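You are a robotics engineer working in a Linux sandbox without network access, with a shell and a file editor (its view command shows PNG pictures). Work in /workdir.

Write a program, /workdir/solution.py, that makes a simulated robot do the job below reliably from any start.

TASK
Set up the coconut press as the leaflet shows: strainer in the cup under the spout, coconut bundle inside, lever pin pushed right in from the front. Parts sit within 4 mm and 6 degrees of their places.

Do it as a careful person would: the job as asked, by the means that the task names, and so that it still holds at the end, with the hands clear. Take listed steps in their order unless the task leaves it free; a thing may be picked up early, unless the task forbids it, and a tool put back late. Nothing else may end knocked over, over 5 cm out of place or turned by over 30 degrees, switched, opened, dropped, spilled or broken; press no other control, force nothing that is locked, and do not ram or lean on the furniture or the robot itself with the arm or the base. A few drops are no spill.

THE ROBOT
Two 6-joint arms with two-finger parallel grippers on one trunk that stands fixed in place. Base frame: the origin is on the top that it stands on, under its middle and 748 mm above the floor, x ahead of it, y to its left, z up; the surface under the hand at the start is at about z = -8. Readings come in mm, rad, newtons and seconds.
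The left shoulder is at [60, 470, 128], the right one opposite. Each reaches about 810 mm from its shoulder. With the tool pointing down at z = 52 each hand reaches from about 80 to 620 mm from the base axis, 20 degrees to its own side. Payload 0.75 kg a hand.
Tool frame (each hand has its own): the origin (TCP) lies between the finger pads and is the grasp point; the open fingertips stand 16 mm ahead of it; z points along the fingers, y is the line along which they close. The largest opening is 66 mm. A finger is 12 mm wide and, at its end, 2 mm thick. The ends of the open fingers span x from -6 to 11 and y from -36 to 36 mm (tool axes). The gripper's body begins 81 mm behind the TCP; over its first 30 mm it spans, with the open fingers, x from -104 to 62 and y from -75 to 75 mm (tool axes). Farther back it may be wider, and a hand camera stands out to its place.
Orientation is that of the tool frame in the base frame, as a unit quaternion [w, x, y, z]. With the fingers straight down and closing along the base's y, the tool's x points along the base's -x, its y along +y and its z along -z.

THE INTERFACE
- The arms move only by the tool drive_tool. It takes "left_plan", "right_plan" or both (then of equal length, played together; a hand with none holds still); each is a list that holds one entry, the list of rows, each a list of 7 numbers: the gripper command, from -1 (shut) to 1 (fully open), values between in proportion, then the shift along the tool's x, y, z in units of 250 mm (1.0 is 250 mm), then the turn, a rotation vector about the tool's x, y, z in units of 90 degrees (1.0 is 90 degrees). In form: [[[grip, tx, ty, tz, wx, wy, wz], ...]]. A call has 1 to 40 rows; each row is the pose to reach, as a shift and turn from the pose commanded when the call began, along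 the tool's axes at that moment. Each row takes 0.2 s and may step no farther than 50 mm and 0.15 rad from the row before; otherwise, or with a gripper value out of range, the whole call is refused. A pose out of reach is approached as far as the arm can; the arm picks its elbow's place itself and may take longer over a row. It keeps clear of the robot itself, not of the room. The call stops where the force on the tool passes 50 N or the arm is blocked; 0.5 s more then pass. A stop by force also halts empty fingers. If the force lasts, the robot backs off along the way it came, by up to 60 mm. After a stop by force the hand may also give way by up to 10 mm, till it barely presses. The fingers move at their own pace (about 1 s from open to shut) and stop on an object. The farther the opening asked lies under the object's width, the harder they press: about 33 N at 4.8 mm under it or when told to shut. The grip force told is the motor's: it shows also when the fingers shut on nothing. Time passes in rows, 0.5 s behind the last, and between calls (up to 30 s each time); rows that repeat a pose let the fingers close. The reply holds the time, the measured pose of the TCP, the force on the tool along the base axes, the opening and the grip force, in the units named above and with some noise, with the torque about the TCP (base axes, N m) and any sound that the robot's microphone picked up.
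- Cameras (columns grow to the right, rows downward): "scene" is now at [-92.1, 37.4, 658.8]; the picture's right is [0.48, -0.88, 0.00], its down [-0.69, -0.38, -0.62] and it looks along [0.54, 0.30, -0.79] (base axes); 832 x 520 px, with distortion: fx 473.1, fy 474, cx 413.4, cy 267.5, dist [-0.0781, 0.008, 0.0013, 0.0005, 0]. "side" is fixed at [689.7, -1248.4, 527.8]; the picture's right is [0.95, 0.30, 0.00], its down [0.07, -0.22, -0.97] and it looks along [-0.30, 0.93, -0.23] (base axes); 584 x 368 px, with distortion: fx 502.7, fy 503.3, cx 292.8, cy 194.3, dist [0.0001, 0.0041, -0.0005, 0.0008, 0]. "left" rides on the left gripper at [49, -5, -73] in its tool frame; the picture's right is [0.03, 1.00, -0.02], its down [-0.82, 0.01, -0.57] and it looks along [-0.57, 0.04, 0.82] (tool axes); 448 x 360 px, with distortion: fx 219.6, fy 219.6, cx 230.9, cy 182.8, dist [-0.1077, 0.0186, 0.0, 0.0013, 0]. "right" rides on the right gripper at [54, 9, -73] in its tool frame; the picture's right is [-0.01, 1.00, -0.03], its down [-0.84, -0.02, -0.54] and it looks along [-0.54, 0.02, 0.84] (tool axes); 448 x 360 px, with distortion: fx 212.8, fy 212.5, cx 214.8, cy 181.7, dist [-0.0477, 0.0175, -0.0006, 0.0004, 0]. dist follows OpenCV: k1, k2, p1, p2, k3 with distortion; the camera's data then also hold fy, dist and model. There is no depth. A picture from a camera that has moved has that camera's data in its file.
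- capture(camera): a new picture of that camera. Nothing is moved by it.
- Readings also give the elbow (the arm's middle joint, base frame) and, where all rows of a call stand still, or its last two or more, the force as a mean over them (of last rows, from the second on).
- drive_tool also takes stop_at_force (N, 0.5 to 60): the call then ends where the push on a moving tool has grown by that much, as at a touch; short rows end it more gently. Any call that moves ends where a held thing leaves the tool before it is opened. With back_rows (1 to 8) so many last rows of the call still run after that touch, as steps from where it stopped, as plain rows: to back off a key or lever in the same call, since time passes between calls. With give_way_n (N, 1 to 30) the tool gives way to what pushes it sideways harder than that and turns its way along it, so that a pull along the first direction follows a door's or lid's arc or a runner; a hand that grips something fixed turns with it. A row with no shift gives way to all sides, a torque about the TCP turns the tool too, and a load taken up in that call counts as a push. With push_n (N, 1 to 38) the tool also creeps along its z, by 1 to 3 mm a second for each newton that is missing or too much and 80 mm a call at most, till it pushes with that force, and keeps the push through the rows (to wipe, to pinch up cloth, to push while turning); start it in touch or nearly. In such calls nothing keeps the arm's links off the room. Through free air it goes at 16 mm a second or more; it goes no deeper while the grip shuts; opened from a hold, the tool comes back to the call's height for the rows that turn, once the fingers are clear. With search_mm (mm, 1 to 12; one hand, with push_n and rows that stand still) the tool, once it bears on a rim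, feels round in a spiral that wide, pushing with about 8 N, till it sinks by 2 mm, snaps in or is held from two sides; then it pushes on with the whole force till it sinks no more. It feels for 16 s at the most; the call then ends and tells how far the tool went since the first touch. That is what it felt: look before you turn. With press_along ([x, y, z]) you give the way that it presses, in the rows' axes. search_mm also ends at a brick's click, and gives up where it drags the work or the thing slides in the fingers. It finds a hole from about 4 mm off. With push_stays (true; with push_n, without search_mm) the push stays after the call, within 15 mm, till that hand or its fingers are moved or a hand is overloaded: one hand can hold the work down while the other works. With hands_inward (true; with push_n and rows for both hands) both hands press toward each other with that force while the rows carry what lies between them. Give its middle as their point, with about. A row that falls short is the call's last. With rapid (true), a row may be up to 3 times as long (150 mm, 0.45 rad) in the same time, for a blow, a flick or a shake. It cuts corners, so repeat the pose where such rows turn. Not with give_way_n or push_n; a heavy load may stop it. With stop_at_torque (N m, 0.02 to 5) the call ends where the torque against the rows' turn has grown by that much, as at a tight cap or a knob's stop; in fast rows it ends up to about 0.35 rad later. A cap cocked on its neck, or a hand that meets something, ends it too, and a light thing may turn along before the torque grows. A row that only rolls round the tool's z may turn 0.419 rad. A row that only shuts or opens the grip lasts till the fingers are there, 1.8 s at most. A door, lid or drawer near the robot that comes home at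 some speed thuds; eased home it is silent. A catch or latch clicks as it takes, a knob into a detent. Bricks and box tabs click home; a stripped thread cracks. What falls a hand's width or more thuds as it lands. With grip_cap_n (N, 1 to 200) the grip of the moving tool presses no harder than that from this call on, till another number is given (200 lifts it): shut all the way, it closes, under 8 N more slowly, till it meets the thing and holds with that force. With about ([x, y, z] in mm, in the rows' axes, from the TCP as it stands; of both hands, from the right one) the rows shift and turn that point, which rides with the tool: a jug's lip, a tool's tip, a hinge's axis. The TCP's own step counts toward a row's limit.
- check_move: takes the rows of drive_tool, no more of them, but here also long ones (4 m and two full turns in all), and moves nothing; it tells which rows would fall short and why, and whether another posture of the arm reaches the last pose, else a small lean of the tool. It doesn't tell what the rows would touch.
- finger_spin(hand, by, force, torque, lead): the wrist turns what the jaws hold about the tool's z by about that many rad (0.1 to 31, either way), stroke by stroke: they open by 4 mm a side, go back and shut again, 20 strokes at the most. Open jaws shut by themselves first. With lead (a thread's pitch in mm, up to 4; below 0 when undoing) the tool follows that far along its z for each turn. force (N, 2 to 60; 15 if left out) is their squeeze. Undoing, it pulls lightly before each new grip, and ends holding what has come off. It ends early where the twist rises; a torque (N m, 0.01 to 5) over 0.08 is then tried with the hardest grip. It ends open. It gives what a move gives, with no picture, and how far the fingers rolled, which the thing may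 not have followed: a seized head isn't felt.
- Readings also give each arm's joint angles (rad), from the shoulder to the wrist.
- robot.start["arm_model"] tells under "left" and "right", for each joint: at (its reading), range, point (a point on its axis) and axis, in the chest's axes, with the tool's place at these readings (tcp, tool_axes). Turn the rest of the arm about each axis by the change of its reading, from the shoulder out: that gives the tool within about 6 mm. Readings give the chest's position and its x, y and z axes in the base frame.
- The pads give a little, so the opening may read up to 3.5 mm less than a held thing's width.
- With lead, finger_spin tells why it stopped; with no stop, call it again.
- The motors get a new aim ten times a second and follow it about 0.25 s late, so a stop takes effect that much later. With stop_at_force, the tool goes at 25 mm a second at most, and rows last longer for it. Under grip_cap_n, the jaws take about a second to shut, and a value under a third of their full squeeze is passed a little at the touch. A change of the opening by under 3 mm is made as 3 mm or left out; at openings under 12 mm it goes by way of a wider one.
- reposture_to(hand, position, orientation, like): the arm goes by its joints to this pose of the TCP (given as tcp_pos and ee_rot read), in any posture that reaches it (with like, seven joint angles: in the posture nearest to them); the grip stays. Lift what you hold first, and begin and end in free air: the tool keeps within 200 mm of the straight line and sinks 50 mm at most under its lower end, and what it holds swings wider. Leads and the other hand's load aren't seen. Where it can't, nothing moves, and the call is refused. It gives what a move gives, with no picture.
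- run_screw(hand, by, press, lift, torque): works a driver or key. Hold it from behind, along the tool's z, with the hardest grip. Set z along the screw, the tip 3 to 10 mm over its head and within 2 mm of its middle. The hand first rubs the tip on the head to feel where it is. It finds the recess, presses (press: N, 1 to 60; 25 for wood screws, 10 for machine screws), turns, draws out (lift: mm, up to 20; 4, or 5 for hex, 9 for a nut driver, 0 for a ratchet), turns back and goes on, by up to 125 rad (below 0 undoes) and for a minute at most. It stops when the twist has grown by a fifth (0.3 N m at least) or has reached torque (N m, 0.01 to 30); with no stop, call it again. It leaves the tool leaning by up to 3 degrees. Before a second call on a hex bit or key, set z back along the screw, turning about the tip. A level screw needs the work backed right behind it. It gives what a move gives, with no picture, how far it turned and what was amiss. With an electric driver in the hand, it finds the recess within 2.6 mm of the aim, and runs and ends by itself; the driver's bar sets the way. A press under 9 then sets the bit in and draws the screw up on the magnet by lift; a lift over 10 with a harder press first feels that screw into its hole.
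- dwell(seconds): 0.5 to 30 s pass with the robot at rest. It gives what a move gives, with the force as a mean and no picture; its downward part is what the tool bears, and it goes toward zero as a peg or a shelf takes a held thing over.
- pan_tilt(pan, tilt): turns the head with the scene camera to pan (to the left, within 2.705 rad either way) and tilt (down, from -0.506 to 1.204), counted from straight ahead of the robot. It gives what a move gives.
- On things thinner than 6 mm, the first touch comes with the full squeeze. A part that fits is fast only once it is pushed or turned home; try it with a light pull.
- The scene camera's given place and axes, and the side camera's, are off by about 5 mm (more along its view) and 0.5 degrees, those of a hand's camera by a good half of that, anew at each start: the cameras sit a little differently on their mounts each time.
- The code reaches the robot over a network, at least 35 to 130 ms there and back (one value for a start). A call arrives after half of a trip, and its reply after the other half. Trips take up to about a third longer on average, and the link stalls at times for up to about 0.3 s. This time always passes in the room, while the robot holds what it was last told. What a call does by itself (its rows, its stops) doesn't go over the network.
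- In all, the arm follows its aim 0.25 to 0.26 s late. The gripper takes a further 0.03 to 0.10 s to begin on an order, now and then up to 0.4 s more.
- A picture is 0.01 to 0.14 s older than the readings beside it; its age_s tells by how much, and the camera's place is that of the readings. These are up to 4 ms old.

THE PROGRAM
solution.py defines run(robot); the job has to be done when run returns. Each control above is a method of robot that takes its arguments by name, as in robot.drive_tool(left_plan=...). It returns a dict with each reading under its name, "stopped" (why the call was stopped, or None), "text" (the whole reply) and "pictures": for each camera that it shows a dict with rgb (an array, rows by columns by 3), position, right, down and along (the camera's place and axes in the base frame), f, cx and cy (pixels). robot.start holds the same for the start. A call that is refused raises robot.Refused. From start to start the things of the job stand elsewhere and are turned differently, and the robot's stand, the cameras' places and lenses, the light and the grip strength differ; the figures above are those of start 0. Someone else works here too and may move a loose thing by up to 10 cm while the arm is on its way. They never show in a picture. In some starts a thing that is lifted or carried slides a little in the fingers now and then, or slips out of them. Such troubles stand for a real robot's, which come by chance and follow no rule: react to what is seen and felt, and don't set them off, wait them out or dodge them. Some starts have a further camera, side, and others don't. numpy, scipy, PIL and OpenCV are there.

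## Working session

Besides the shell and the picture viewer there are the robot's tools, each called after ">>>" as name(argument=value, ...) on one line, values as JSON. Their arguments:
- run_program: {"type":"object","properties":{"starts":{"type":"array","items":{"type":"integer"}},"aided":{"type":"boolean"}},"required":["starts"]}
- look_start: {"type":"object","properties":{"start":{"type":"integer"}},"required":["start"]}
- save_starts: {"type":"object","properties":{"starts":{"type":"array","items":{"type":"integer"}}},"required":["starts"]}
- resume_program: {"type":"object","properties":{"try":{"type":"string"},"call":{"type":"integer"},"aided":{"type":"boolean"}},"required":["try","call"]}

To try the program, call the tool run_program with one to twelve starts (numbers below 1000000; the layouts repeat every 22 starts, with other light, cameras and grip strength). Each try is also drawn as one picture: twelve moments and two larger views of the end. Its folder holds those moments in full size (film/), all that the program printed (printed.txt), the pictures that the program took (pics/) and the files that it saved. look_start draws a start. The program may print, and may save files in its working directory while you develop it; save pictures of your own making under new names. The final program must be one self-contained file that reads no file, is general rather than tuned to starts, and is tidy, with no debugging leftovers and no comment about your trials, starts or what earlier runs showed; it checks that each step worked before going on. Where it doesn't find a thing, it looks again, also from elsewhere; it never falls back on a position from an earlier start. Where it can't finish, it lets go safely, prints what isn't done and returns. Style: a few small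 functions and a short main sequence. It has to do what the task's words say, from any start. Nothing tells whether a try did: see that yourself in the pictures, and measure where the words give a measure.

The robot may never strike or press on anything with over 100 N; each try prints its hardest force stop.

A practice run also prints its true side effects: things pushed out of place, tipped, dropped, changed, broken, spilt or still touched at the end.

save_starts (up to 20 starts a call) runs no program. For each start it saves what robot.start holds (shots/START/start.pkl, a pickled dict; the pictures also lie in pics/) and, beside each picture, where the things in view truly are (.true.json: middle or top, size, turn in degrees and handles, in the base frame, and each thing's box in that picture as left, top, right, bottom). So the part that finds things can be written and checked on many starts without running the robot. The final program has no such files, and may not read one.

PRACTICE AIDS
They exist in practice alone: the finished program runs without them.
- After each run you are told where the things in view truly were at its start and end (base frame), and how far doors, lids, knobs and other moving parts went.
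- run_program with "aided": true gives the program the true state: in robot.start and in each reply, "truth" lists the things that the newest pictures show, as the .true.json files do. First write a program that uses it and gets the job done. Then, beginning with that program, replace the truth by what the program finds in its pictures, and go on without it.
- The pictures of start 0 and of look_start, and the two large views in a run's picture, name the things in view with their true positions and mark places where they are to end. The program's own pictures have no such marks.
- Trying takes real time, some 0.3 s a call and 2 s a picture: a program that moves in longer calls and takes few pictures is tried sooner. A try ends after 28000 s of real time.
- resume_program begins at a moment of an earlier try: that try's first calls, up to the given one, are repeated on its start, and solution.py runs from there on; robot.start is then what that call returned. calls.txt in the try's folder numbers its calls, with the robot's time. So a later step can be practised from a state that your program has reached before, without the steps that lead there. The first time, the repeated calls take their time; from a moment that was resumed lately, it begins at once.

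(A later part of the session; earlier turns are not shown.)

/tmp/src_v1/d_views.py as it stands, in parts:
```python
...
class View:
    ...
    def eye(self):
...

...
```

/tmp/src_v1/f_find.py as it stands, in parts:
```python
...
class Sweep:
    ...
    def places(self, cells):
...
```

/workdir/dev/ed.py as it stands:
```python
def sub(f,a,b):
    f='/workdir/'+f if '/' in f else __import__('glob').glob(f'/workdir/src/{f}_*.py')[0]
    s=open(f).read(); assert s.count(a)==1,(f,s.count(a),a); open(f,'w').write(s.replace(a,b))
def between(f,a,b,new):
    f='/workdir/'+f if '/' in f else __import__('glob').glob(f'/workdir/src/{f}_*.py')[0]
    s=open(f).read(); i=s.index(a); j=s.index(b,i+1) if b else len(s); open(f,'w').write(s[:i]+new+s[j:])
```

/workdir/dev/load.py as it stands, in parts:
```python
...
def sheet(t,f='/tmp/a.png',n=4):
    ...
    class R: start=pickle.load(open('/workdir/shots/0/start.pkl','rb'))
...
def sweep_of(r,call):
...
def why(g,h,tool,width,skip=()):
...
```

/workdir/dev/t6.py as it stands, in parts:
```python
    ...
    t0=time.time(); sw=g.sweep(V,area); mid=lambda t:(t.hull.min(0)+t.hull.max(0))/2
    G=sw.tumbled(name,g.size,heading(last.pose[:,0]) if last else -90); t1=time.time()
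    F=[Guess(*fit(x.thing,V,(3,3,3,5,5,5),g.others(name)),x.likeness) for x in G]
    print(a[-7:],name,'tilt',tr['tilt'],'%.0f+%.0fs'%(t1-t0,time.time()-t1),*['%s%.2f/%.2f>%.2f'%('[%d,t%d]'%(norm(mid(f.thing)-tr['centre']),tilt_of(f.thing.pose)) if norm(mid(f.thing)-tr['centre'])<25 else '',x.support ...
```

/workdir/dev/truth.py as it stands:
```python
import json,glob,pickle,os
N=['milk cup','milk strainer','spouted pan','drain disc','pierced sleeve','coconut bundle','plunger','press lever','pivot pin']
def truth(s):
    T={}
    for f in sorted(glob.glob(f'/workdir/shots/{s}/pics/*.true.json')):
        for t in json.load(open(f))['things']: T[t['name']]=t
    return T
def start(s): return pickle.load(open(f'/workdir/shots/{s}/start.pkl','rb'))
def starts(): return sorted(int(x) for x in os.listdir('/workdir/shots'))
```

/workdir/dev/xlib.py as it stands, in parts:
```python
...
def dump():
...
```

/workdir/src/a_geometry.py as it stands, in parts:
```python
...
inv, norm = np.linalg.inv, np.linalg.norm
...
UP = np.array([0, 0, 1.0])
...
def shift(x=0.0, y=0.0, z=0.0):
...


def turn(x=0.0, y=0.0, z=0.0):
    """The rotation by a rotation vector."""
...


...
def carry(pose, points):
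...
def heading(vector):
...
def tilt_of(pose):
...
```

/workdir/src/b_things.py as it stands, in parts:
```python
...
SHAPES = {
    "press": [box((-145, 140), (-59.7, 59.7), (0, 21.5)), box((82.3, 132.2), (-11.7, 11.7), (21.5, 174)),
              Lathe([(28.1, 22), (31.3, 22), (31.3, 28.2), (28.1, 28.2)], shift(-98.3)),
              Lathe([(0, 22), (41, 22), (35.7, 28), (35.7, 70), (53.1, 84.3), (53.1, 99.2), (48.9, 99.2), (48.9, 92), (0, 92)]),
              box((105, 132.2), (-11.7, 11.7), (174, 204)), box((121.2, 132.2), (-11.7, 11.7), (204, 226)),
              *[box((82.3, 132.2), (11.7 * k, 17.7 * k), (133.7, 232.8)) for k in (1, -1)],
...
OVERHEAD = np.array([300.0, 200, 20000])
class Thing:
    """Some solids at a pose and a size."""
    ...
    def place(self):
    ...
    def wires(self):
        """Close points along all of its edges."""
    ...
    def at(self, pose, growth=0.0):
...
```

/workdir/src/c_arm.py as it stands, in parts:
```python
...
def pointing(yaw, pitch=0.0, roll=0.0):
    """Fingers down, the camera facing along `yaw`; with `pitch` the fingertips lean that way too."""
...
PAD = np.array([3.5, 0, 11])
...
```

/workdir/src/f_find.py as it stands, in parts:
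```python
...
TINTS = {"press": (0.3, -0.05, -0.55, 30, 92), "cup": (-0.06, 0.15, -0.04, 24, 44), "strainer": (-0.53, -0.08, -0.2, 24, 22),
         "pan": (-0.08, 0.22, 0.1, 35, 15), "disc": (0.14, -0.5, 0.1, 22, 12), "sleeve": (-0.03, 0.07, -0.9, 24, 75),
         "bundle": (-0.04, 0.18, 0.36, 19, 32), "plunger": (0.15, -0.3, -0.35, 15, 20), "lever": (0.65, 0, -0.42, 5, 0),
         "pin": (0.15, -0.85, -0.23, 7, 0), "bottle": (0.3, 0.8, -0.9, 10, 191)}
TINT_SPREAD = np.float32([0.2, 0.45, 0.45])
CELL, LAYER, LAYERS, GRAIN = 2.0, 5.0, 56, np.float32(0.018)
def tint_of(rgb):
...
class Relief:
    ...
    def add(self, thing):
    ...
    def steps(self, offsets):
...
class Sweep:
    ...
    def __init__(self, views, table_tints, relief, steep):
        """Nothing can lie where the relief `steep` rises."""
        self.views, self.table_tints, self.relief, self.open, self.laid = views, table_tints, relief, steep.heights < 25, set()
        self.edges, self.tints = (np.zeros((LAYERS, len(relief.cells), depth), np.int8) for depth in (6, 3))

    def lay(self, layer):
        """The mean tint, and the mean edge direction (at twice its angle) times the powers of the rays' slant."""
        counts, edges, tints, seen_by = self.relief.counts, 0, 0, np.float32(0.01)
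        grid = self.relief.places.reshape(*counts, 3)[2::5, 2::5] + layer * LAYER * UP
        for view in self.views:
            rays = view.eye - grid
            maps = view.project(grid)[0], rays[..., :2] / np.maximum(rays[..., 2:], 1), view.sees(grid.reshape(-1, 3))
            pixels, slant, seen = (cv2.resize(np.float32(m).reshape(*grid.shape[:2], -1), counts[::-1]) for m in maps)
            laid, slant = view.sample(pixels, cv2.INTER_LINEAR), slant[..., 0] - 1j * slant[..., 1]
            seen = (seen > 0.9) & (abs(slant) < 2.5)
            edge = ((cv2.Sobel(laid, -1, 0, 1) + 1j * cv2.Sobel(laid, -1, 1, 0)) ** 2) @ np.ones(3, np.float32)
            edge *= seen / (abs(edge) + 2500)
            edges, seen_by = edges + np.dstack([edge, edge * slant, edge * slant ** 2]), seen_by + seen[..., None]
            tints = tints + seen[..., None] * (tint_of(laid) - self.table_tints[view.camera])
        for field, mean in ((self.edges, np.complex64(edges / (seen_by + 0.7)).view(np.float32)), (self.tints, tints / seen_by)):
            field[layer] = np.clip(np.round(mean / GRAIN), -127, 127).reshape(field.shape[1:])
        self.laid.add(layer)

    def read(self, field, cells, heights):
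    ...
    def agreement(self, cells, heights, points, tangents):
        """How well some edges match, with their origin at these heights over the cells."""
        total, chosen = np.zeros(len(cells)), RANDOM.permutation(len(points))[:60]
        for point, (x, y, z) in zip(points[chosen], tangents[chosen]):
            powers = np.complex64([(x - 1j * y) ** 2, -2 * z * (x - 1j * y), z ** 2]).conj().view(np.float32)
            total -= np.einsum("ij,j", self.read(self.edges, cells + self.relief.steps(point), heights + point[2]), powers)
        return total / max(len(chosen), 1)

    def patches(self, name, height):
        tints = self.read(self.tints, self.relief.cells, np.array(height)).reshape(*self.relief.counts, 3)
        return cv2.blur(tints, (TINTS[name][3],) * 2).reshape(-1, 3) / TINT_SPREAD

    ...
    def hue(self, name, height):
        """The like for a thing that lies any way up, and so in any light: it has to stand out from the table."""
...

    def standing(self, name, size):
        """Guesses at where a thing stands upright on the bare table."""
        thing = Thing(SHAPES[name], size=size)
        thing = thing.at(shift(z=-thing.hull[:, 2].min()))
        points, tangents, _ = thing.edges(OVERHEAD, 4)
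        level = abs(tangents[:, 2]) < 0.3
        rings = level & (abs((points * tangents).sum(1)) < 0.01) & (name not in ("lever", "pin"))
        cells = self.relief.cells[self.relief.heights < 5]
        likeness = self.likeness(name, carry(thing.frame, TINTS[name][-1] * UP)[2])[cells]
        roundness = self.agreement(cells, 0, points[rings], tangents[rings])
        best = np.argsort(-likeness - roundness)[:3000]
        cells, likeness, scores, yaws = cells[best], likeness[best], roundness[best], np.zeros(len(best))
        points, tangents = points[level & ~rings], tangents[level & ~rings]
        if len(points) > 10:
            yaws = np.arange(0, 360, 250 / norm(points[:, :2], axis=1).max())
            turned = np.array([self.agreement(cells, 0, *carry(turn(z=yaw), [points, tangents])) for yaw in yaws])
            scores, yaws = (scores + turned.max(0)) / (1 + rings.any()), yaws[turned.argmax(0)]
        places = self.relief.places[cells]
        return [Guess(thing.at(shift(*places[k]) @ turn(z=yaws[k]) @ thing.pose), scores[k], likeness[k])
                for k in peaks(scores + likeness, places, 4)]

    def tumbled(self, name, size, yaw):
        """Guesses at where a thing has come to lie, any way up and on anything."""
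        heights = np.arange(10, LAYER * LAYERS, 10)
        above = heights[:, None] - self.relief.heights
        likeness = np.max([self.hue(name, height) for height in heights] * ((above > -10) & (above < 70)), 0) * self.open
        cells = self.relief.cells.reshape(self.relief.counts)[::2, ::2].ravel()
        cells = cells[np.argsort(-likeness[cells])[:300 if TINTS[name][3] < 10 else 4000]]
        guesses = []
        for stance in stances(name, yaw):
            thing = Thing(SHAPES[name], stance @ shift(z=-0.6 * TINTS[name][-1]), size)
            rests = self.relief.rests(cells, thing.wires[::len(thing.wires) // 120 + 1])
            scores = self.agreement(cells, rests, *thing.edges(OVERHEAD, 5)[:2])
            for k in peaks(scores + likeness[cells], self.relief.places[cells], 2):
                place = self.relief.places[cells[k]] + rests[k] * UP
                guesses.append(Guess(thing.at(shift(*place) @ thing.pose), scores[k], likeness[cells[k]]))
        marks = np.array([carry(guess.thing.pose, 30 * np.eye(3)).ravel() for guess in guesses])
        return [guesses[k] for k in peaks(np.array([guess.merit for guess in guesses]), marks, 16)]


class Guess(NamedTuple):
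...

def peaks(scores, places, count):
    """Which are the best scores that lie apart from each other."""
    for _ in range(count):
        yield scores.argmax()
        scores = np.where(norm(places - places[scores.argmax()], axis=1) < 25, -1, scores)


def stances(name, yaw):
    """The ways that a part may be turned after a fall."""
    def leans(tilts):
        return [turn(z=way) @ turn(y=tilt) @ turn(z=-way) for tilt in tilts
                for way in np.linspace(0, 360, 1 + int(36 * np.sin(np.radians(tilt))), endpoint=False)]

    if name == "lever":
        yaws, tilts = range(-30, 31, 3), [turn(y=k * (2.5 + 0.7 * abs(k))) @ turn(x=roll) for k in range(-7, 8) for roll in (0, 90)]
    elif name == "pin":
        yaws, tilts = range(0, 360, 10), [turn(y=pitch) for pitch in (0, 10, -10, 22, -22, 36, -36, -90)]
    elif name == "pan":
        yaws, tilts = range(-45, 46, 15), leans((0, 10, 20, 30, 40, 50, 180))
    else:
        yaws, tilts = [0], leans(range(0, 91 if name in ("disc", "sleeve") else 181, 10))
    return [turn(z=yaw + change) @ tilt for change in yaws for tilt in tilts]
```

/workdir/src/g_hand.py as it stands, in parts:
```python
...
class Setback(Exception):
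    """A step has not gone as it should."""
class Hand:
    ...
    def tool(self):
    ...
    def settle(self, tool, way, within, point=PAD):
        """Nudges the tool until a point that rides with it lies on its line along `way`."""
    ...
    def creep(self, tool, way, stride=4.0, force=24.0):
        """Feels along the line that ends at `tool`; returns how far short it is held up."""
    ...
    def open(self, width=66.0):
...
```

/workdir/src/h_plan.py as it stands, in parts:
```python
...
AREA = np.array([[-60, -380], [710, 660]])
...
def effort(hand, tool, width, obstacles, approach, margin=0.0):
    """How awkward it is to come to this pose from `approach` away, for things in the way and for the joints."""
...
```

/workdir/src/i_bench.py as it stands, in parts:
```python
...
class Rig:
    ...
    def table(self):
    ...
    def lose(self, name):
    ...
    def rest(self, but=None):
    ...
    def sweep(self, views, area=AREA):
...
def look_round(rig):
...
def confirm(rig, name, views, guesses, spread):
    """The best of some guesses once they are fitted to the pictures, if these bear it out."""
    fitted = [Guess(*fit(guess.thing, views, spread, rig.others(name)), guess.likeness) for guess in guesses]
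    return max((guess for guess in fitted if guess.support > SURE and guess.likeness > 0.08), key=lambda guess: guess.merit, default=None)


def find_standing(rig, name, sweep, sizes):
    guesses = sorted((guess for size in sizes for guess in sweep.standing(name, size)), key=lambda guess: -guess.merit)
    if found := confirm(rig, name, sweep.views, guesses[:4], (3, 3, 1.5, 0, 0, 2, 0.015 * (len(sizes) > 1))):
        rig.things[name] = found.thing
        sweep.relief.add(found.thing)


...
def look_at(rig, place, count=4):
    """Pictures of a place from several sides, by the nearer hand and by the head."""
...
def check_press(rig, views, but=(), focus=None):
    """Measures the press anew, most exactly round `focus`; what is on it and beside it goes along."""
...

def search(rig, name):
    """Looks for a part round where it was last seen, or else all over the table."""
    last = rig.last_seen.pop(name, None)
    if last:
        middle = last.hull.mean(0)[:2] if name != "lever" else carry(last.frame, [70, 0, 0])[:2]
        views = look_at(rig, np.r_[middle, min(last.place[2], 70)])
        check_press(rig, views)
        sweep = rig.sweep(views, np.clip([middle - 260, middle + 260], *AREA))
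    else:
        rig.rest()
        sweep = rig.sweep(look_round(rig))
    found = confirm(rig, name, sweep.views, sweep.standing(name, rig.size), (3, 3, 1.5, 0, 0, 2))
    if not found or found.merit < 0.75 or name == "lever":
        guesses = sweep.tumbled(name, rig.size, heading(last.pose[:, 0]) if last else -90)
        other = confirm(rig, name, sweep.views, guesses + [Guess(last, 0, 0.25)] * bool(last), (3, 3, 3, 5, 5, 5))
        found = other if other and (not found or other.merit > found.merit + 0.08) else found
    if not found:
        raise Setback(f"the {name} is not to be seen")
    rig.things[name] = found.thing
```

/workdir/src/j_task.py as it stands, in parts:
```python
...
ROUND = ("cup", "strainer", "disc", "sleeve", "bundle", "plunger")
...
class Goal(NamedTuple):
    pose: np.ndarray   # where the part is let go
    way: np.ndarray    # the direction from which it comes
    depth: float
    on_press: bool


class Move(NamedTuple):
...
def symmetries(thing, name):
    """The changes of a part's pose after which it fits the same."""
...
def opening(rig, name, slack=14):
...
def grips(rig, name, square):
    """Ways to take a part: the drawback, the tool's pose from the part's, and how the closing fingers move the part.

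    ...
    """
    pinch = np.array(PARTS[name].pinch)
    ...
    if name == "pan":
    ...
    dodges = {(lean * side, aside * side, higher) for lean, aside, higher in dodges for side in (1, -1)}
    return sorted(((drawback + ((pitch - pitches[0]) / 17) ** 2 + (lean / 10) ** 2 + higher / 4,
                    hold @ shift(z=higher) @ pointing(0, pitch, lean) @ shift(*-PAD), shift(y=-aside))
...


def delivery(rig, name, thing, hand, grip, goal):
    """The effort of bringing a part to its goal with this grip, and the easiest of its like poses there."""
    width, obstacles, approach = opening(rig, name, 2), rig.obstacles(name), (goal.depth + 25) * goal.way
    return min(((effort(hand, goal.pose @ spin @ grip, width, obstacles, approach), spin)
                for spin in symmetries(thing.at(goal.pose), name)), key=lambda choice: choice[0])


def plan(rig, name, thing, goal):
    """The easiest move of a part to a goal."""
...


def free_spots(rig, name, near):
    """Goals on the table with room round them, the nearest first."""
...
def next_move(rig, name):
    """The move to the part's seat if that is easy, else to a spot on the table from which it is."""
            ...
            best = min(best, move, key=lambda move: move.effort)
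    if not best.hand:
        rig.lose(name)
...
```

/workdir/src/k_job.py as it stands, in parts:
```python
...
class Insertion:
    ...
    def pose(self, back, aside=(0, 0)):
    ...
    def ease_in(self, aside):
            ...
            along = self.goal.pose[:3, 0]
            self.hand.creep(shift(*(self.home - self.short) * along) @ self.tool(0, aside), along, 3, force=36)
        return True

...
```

```bash
cd /workdir/dev && python - <<'E'
from ed import *
sub('f','''            total -= np.einsum("ij,j", self.read(self.edges, cells + self.relief.steps(point), heights + point[2]), powers)
''','''            edges = self.read(self.edges, cells + self.relief.steps(point), heights + point[2])
            total -= np.maximum(np.einsum("ij,j", edges, powers), -0.6)
''')
sub('dev/t6.py',"tr=eval(next(m.group(2) for m in re.finditer(r'\\[(\\d+) \\d+s\\] truth (.*)',L) if int(m.group(1))>=int(c)))","M=list(re.finditer(r'\\[(\\d+) \\d+s\\] truth (.*)',L)); tr=eval(next((m for m in M if int(m.group(1))>=int(c)),M[-1]).group(2))")
sub('dev/t6.py',"'[%d,t%d]'%(norm","'[#%d %d,t%d]'%(k,norm")
sub('dev/t6.py',"<25 else ''","<25 else '(%d,%d,%d)'%tuple(mid(f.thing))")
sub('f','marks, 16)]','marks, 50)]')
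E
cat > t6.sh <<'E'
(python t6.py 027_start130,72 027_start131,306 027_start130,109 027_start131,342 > /tmp/o1 &  python t6.py 027_start133,77 027_start134,281 027_start133,133 027_start134,317 >/tmp/o2; wait; cat /tmp/o1 /tmp/o2 | cut -c1-420)
E
bash t6.sh
```

```text
t130,72 cup tilt 85 7+6s [#0 4,t99]0.39/0.28>0.36 [#1 2,t90]0.37/0.28>0.44 (468,381,66)0.35/0.29>0.20 [#4 1,t83]0.36/0.28>0.52 [#6 1,t171]0.36/0.27>0.33 (162,453,185)0.31/0.29>0.44 (466,384,62)0.31/0.28>0.33 (456,283,52)0.29/0.29>0.35
131,306 sleeve tilt 90 5+6s (327,94,134)0.39/0.24>0.26 (343,-308,101)0.35/0.26>0.22 (326,85,142)0.37/0.24>0.26 (358,-10,237)0.29/0.28>0.42 (308,165,103)0.31/0.25>0.32 (357,-296,99)0.27/0.27>0.35
130,109 cup tilt 85 15+8s (644,-379,30)0.38/0.29>0.09 (631,612,20)0.36/0.30>0.20 (564,566,23)0.36/0.29>0.30 (616,594,24)0.32/0.30>0.39 (597,582,30)0.30/0.30>0.42
131,342 sleeve tilt 90 14+13s (669,-363,27)0.35/0.28>0.09 (546,101,88)0.34/0.28>0.23 (549,70,109)0.34/0.27>0.16 (650,-369,30)0.28/0.28>0.37
t133,77 cup tilt 85 6+6s [#0 3,t82]0.37/0.29>0.56 [#1 3,t99]0.37/0.29>0.38 [#2 4,t170]0.33/0.29>0.26 [#13 4,t113]0.28/0.29>0.34 (200,511,27)0.25/0.30>0.39 (-47,546,167)0.27/0.27>0.60 (-55,514,176)0.26/0.27>0.37 [#39 2,t157]0.24/0.29>0.31 (312,373,30)0.24/0.29>0.32
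134,281 sleeve tilt 90 4+6s (523,301,96)0.36/0.24>0.23 (523,294,102)0.36/0.24>0.23 (509,5,93)0.33/0.26>0.21 (539,292,111)0.33/0.24>0.33 (512,133,94)0.28/0.28>0.32 (504,46,88)0.28/0.26>0.33 (505,53,96)0.27/0.26>0.36
133,133 cup tilt 85 17+9s (284,642,30)0.32/0.30>0.27 (300,658,24)0.33/0.29>0.24 (459,651,22)0.33/0.29>0.23 (295,644,29)0.31/0.30>0.31 (484,621,26)0.31/0.29>0.33 (451,656,14)0.31/0.29>0.31 (222,657,14)0.27/0.29>0.33 (-2,568,178)0.27/0.29>0.42 (0,568,180)0.27/0.29>0.43
134,317 sleeve tilt 90 13+16s (517,135,86)0.33/0.28>0.17 (591,-82,179)0.32/0.28>0.21 (517,113,107)0.32/0.28>0.15 (654,447,21)0.28/0.28>0.32 (645,440,30)0.27/0.28>0.43
```

```bash
cd /workdir/dev && cat > v3.py <<'E'
from load import *
T=[]
for r,c,p in (('027_start131',306,(203,-49)),('027_start134',281,(437,221)),('027_start133',133,(175,272))):
    name,last,area,V,g=sweep_of(r,c); sw=g.sweep(V,area); R=sw.relief; k=R.steps(np.array(p)-R.corner)
    hs=np.arange(10,280,10); ab=hs[:,None]-R.heights; L=np.max([sw.hue(name,h) for h in hs]*((ab>-10)&(ab<70)),0)*sw.open
    print(name,[sw.patches(name,h)[k]*TINT_SPREAD for h in (10,30,50)],L[k],(L>L[k]).sum()//4)
    a=(sw.read(sw.tints,R.cells,np.array(30)).reshape(*R.counts,3)*[300,200,150]+128).clip(0,255).astype(np.uint8); b=cv2.applyColorMap((L.reshape(R.counts)*850).astype(np.uint8),2)
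    for im in(a,b): cv2.circle(im,(int(k%R.counts[1]),int(k//R.counts[1])),22,(255,255,255),1); T.append(cv2.resize(im,(330,300)))
sheet(T[::2]+T[1::2],n=3)
E
python v3.py
```

```text
sleeve [array([-0.12,  0.16,  0.04], dtype=float32), array([-0.14,  0.18,  0.17], dtype=float32), array([-0.14,  0.19,  0.21], dtype=float32)] 0.20825563297548078 6056
sleeve [array([-0.05,  0.06, -0.04], dtype=float32), array([-0.07,  0.11,  0.09], dtype=float32), array([-0.07,  0.12,  0.14], dtype=float32)] 0.2375786772671269 3465
cup [array([0.01, 0.14, 0.08], dtype=float32), array([-0.01,  0.16,  0.16], dtype=float32), array([-0.02,  0.17,  0.3 ], dtype=float32)] 0.28167265148246284 5743
```

View /tmp/a.png

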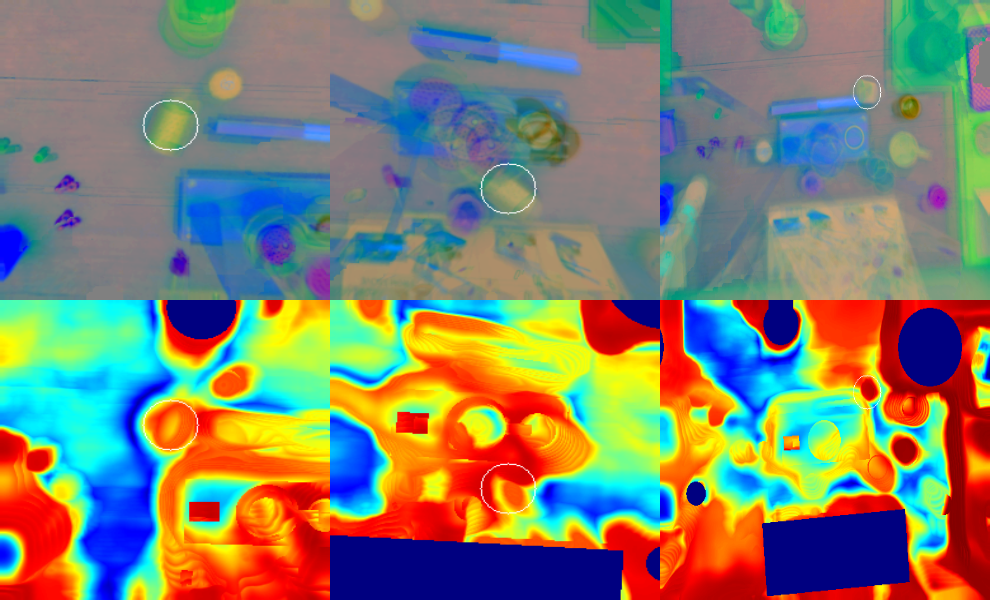

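```bash
cd /workdir/dev && python - <<'E'
from ed import *
sub('f','for depth in (6, 3))','for depth in (6, 4))')
sub('f','''        """The mean tint, and the mean edge direction (at twice its angle) times the powers of the rays' slant."""
        counts, edges, tints, seen_by = self.relief.counts, 0, 0, np.float32(0.01)
''','''        """The mean and the faintest tint, and the mean edge direction (at twice its angle) times the powers of the rays' slant."""
        counts, edges, tints, faintest, seen_by = self.relief.counts, 0, 0, 2, np.float32(0.01)
''')
between('f','''            tints = tints + seen''','''            field[layer] =''','''            tint = cv2.blur(tint_of(laid) - self.table_tints[view.camera], (5, 5))
            tints = tints + seen[..., None] * tint
            faintest = np.minimum(faintest, np.where(seen, norm(tint / TINT_SPREAD, axis=2), 2))
        tints = np.dstack([tints / seen_by, faintest[..., None] * (seen_by > 2.5)])
        for field, mean in ((self.edges, np.complex64(edges / (seen_by + 0.7)).view(np.float32)), (self.tints, tints)):
''')
between('f','''    def patches''','''    def standing''','''    def likeness(self, name, height, upright=True):
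        """For each cell, how nearly the tint at this height is that of the thing; tumbled, it catches any light."""
        *tint, radius, _ = TINTS[name]
        layer = self.read(self.tints, self.relief.cells, np.array(height)).reshape(*self.relief.counts, 4)
        patches = cv2.blur(layer, (radius, radius)).reshape(-1, 4)
        unlike = (patches[:, :3] - tint) / TINT_SPREAD * [1, 1, 1 if upright else 0.2]
        return 0.3 / (1 + (unlike ** 2).sum(1)) * (1 if upright else np.minimum(patches[:, 3] / 0.5, 1))

''')
between('f','''    def tumbled''','''        marks =''','''    def tumbled(self, name, size, last):
        """Guesses at where a thing has come to lie, any way up and on anything, since it was `last` seen."""
        relief, heights = self.relief, np.arange(0, LAYER * LAYERS, 10)
        cells = relief.cells.reshape(relief.counts)[::2, ::2].ravel()
        likeness = np.array([(self.likeness(name, height, False) * self.open)[cells] for height in heights])
        if last:
            likeness /= 1 + (norm((relief.places[cells] - last.place)[:, :2], axis=1) / 300) ** 2
        above = heights[:, None] - relief.heights[cells]
        best = np.argsort(-(likeness * ((above > 0) & (above < 50))).max(0))[:300 if TINTS[name][3] < 10 else 3000]
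        cells, likeness, guesses = cells[best], likeness[:, best], []
        for stance in stances(name, heading(last.pose[:, 0]) if last else -90):
            thing = Thing(SHAPES[name], stance @ shift(z=-0.55 * TINTS[name][-1]), size)
            rests = relief.rests(cells, thing.wires[::len(thing.wires) // 120 + 1])
            scores = self.agreement(cells, rests, *thing.edges(OVERHEAD, 5)[:2])
            like = likeness[np.clip(rests / 10 + 0.5, 0, len(heights) - 1).astype(int), np.arange(len(cells))]
            for k in peaks(scores + like, relief.places[cells], 3):
                guesses.append(Guess(thing.at(shift(*relief.places[cells[k]] + rests[k] * UP) @ thing.pose), scores[k], like[k]))
''')
sub('dev/t6.py',"heading(last.pose[:,0]) if last else -90","last")
E
bash t6.sh
```

```text
t130,72 cup tilt 85 6+8s [#0 4,t99]0.38/0.26>0.36 [#1 13,t167]0.36/0.27>0.24 [#2 1,t83]0.36/0.26>0.53 [#4 8,t170]0.35/0.27>0.32
131,306 sleeve tilt 90 4+9s (193,-72,41)0.22/0.23>0.18 (329,77,125)0.32/0.13>0.18 (309,71,122)0.30/0.14>0.14 [#4 1,t89]0.22/0.21>0.54 [#14 1,t90]0.21/0.20>0.55
130,109 cup tilt 85 17+7s (583,654,30)0.37/0.29>0.20 (615,593,25)0.35/0.30>0.39 (586,-379,28)0.35/0.29>0.12 (660,620,23)0.34/0.30>0.35 (578,572,27)0.35/0.28>0.32
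131,342 sleeve tilt 90 16+10s (654,-368,36)0.36/0.27>0.07 (657,-378,34)0.36/0.27>0.06 (608,-375,35)0.38/0.24>0.11 (602,-352,35)0.33/0.26>0.36 (658,-371,26)0.30/0.27>0.31 (646,-368,27)0.30/0.27>0.35
t133,77 cup tilt 85 6+7s [#0 3,t99]0.36/0.27>0.39 [#1 3,t82]0.36/0.27>0.55 [#2 1,t171]0.33/0.27>0.28 (366,304,45)0.38/0.17>0.51 [#10 2,t82]0.27/0.27>0.54 [#21 2,t157]0.24/0.27>0.32 [#23 8,t110]0.23/0.27>0.30 [#25 2,t157]0.23/0.27>0.31 [#26 6,t116]0.23/0.27>0.32
134,281 sleeve tilt 90 4+9s [#0 2,t89]0.23/0.24>0.54 (536,285,115)0.36/0.10>0.18 [#2 2,t90]0.23/0.23>0.55 (526,129,61)0.22/0.21>0.33 (501,134,73)0.28/0.12>0.30
133,133 cup tilt 85 17+7s [#0 3,t84]0.47/0.28>0.60 [#1 2,t104]0.40/0.28>0.44 (672,391,178)0.33/0.28>0.06 [#12 2,t164]0.29/0.28>0.32 (479,619,26)0.29/0.28>0.31 [#25 4,t163]0.29/0.28>0.30
134,317 sleeve tilt 90 16+8s (629,660,41)0.32/0.27>0.13 (678,462,25)0.31/0.27>0.23 (661,446,35)0.30/0.27>0.19 (657,449,29)0.29/0.27>0.40
```

```bash
cd /workdir/dev && python - <<'E'
from ed import *
between('i','def search',None,'''def identify(rig, name, sweep, last):
    """The likeliest pose of a part, if any; upright on the table, unless another fits clearly better."""
    found = confirm(rig, name, sweep.views, sweep.standing(name, rig.size), (3, 3, 1.5, 0, 0, 2))
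    if found.merit < 0.75 or name == "lever":
        guesses = sweep.tumbled(name, rig.size, last or rig.things["press"]) + [Guess(last, 0, 0.25)] * bool(last)
        other = confirm(rig, name, sweep.views, guesses, (3, 3, 3, 5, 5, 5))
        return other if other.merit > found.merit + 0.08 else found
    return found


def search(rig, name):
    """Looks for a part round where it was last seen and, unless it is plainly there, all over the table."""
    last, found = rig.last_seen.get(name), NOTHING
    if last:
        middle = last.hull.mean(0)[:2] if name != "lever" else carry(last.frame, [70, 0, 0])[:2]
        views = look_at(rig, np.r_[middle, min(last.place[2], 70)])
        check_press(rig, views)
        found = identify(rig, name, rig.sweep(views, np.clip([middle - 260, middle + 260], *AREA)), last)
    if found.merit < 0.62:
        rig.rest()
        found = max(found, identify(rig, name, rig.sweep(look_round(rig)), last), key=lambda guess: guess.merit)
    if not found.thing:
        raise Setback(f"the {name} is not to be seen")
    rig.things[name] = found.thing
''')
sub('i','key=lambda guess: guess.merit, default=None)','key=lambda guess: guess.merit, default=NOTHING)')
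sub('i','''    if found := confirm(rig, name, sweep.views, guesses[:4], (3, 3, 1.5, 0, 0, 2, 0.015 * (len(sizes) > 1))):
        rig.things[name] = found.thing
        sweep.relief.add(found.thing)
''','''    if found := confirm(rig, name, sweep.views, guesses[:4], (3, 3, 1.5, 0, 0, 2, 0.015 * (len(sizes) > 1))).thing:
        rig.things[name] = found
        sweep.relief.add(found)
''')
sub('f','''

def peaks(''','''

NOTHING = Guess(None, 0, 0)


def peaks(''')
sub('f','''        if last:
            likeness /=''','''        likeness /=''')
sub('f','heading(last.pose[:, 0]) if last else -90','heading(last.pose[:, 0])')
sub('f','marks, 50)]','marks, 40)]')
# righting
sub('j','''    on_press: bool
''','''    on_press: bool
    lean: np.ndarray = np.eye(4)   # for a fallen part that can't be turned quite upright at one go
''')
sub('j','''    elif name == "pin":
        holds +=''','''    elif name in ROUND and name != "sleeve" and not square:
        pitches += tuple(pitch * side for pitch in (55, 65, 80, 95, 120, 140) for side in (1, -1))
        dodges += [(0, 0, -5)]
    elif name == "pin":
        holds +=''')
between('j','''    return sorted(((drawback''','def delivery','''    ways = []
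    for (drawback, hold), pitch, (lean, aside, higher) in itertools.product(holds, pitches, dodges):
        slant, shallow = abs(pitch - pitches[0]), 6 * (name == "sleeve" and abs(pitch) > 30)
        ways.append((drawback + min((slant / 17) ** 2, slant / 6) + (lean / 10) ** 2 + abs(higher) / 4,
                     hold @ shift(z=higher + shallow) @ pointing(0, pitch, lean) @ shift(*-PAD), shift(y=-aside)))
    return sorted(ways, key=lambda way: way[0])


''')
between('j','''    return min(((effort(hand, goal.pose @ spin''','def plan(','''    spins = [spin @ goal.lean for spin in symmetries(thing.at(goal.pose), name)]
    return min(((effort(hand, goal.pose @ spin @ grip, width, obstacles, approach), spin) for spin in spins), key=lambda choice: choice[0])


''')
between('j','''    if not best.hand:''',None,'''    return best if best.hand else righting(rig, name)


def righting(rig, name):
    """The move that puts a fallen part down as nearly upright as may be."""
    for angle in (28, -28, 60, -60, 85, -85) if name in ROUND else ():
        lean = shift(z=-Thing(SHAPES[name], turn(y=angle), rig.size).hull[:, 2].min()) @ turn(y=angle)
        for spot in itertools.islice(free_spots(rig, name, rig.things[name].place), 6):
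            if (move := plan(rig, name, rig.things[name], spot._replace(lean=lean))).hand:
                return move
    rig.lose(name)
    raise Setback(f"the {name} can't be taken as it lies")
''')
sub('k','''            self.hand.creep(shift(*(self.home - self.short) * along) @ self.tool(0, aside), along, 3, force=36)
''','''            left = self.hand.creep(shift(*(self.home - self.short) * along) @ self.tool(0, aside), along, 3, force=36)
            if self.name == "lever":  # the push swings it aside
                self.hand.settle(shift(*(self.home - self.short - left - 0.7) * along) @ self.tool(0, np.multiply(aside, 0.5)), UP, 0.6)
''')
E
cat > t7.py <<'E'
# offline: identify + next_move on saved sweeps
from load import *
for a in sys.argv[1:]:
    r,c=a.split(','); name,last,area,V,g=sweep_of(r,c); last=None if last is None else Thing(SHAPES[name],last,g.size)
    f=identify(g,name,g.sweep(V,area),last); g.things[name]=f.thing; t0=time.time()
    print(a[-7:],name,f.thing.place,'tilt %.0f merit %.2f'%(tilt_of(f.thing.pose),f.merit),end=' ')
    pickle.dump(f.thing.pose,open('/tmp/pose_%s.pkl'%a,'wb'))
    try: m=next_move(g,name); t=f.thing.pose@m.twist@m.grip; print(m.hand.side,'%.1f'%m.effort,m.goal.on_press or m.goal.pose[:2,3],'lean %.0f'%tilt_of(m.goal.lean),'pick tilt %.0f pitch %.0f'%(180-tilt_of(t),180-tilt_of(m.grip)),why(g,m.hand,t,opening(g,name),[name]),'%.0fs'%(time.time()-t0))
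    except Setback as e: print(e,'%.0fs'%(time.time()-t0))
E
python t7.py 027_start130,72 027_start131,306 > /tmp/o1 & python t7.py 027_start133,77 027_start134,281; wait; cat /tmp/o1
```

```text
t133,77 cup [178.99 297.38  17.94] tilt 82 merit 0.82 left 7.9 True lean 0 pick tilt 49 pitch 35 (array([-78.,  22., 116.,  22.,  87.,   0.]), {}) 0s
134,281 sleeve [461.88 245.8   25.05] tilt 89 merit 0.78 the sleeve can't be taken as it lies 8s
t130,72 cup [306.54 362.93  17.43] tilt 83 merit 0.79 left 10.6 True lean 0 pick tilt 38 pitch 45 (array([-36.,  26., 102.,  12.,  88.,  16.]), {}) 0s
131,306 sleeve [236.43 -62.08  29.36] tilt 89 merit 0.73 right 11.5 [220. -40.] lean 0 pick tilt 56 pitch 35 (array([  46.,   37.,   91.,   48.,   86., -133.]), {}) 1s
```

```bash
cd /workdir; ls src dev runs | head -150; wc src/*.py
```

```text
dev:
build.sh
design.py
dims.py
drop.py
ed.py
errfit.py
f1.py
fing.py
fit.pkl
fr.py
g1.pkl
g1.py
g2.py
g3.pkl
g3.py
g4.py
hook.py
lg.sh
load.py
m1.py
m2.py
m3.py
m4.py
measure.py
press.pkl
press2.pkl
servo_sim.py
sfm.py
sfm0.pkl
sm.py
t.py
t1.py
t2.py
t3.py
t4.py
t5.py
t6.py
t6.sh
t7.py
tri.py
truth.py
v2.py
v3.py
vf.py
x1.py
x2.py
x3.py
x4.py
x5.py
xlib.py

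runs:
002_start8
004_start0
005_start0
006_start3
007_start0
007_start1
007_start10
007_start11
007_start12
007_start2
007_start27
007_start4
007_start6
007_start7
007_start8
007_start9
008_start0
008_start11
009_start11
010_start0
011_start0
012_start0
013_start0
014_start0
015_start0
016_start1
016_start2
016_start3
016_start4
016_start6
016_start7
017_start3
018_start1
018_start2
018_start3
018_start4
018_start6
018_start7
019_start4
020_start3
021_start3
022_start3
023_start114
023_start115
023_start116
023_start117
023_start118
023_start119
023_start120
023_start121
023_start122
024_start117
025_start117
026_start123
026_start124
026_start125
026_start126
026_start127
026_start128
026_start140
027_start129
027_start130
027_start131
027_start132
027_start133
027_start134
027_start135

src:
a_geometry.py
b_things.py
c_arm.py
d_views.py
e_fit.py
f_find.py
g_hand.py
h_plan.py
i_bench.py
j_task.py
k_job.py
  160   893  6530 src/a_geometry.py
   72   484  3888 src/b_things.py
   63   427  3005 src/c_arm.py
  185  1098  9901 src/d_views.py
   63   474  3647 src/e_fit.py
  175  1236 10367 src/f_find.py
  137   633  5944 src/g_hand.py
  121   764  6249 src/h_plan.py
  215  1201 10188 src/i_bench.py
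  179  1327  9183 src/j_task.py
  264  1284 11372 src/k_job.py
 1634  9821 80274 total
```

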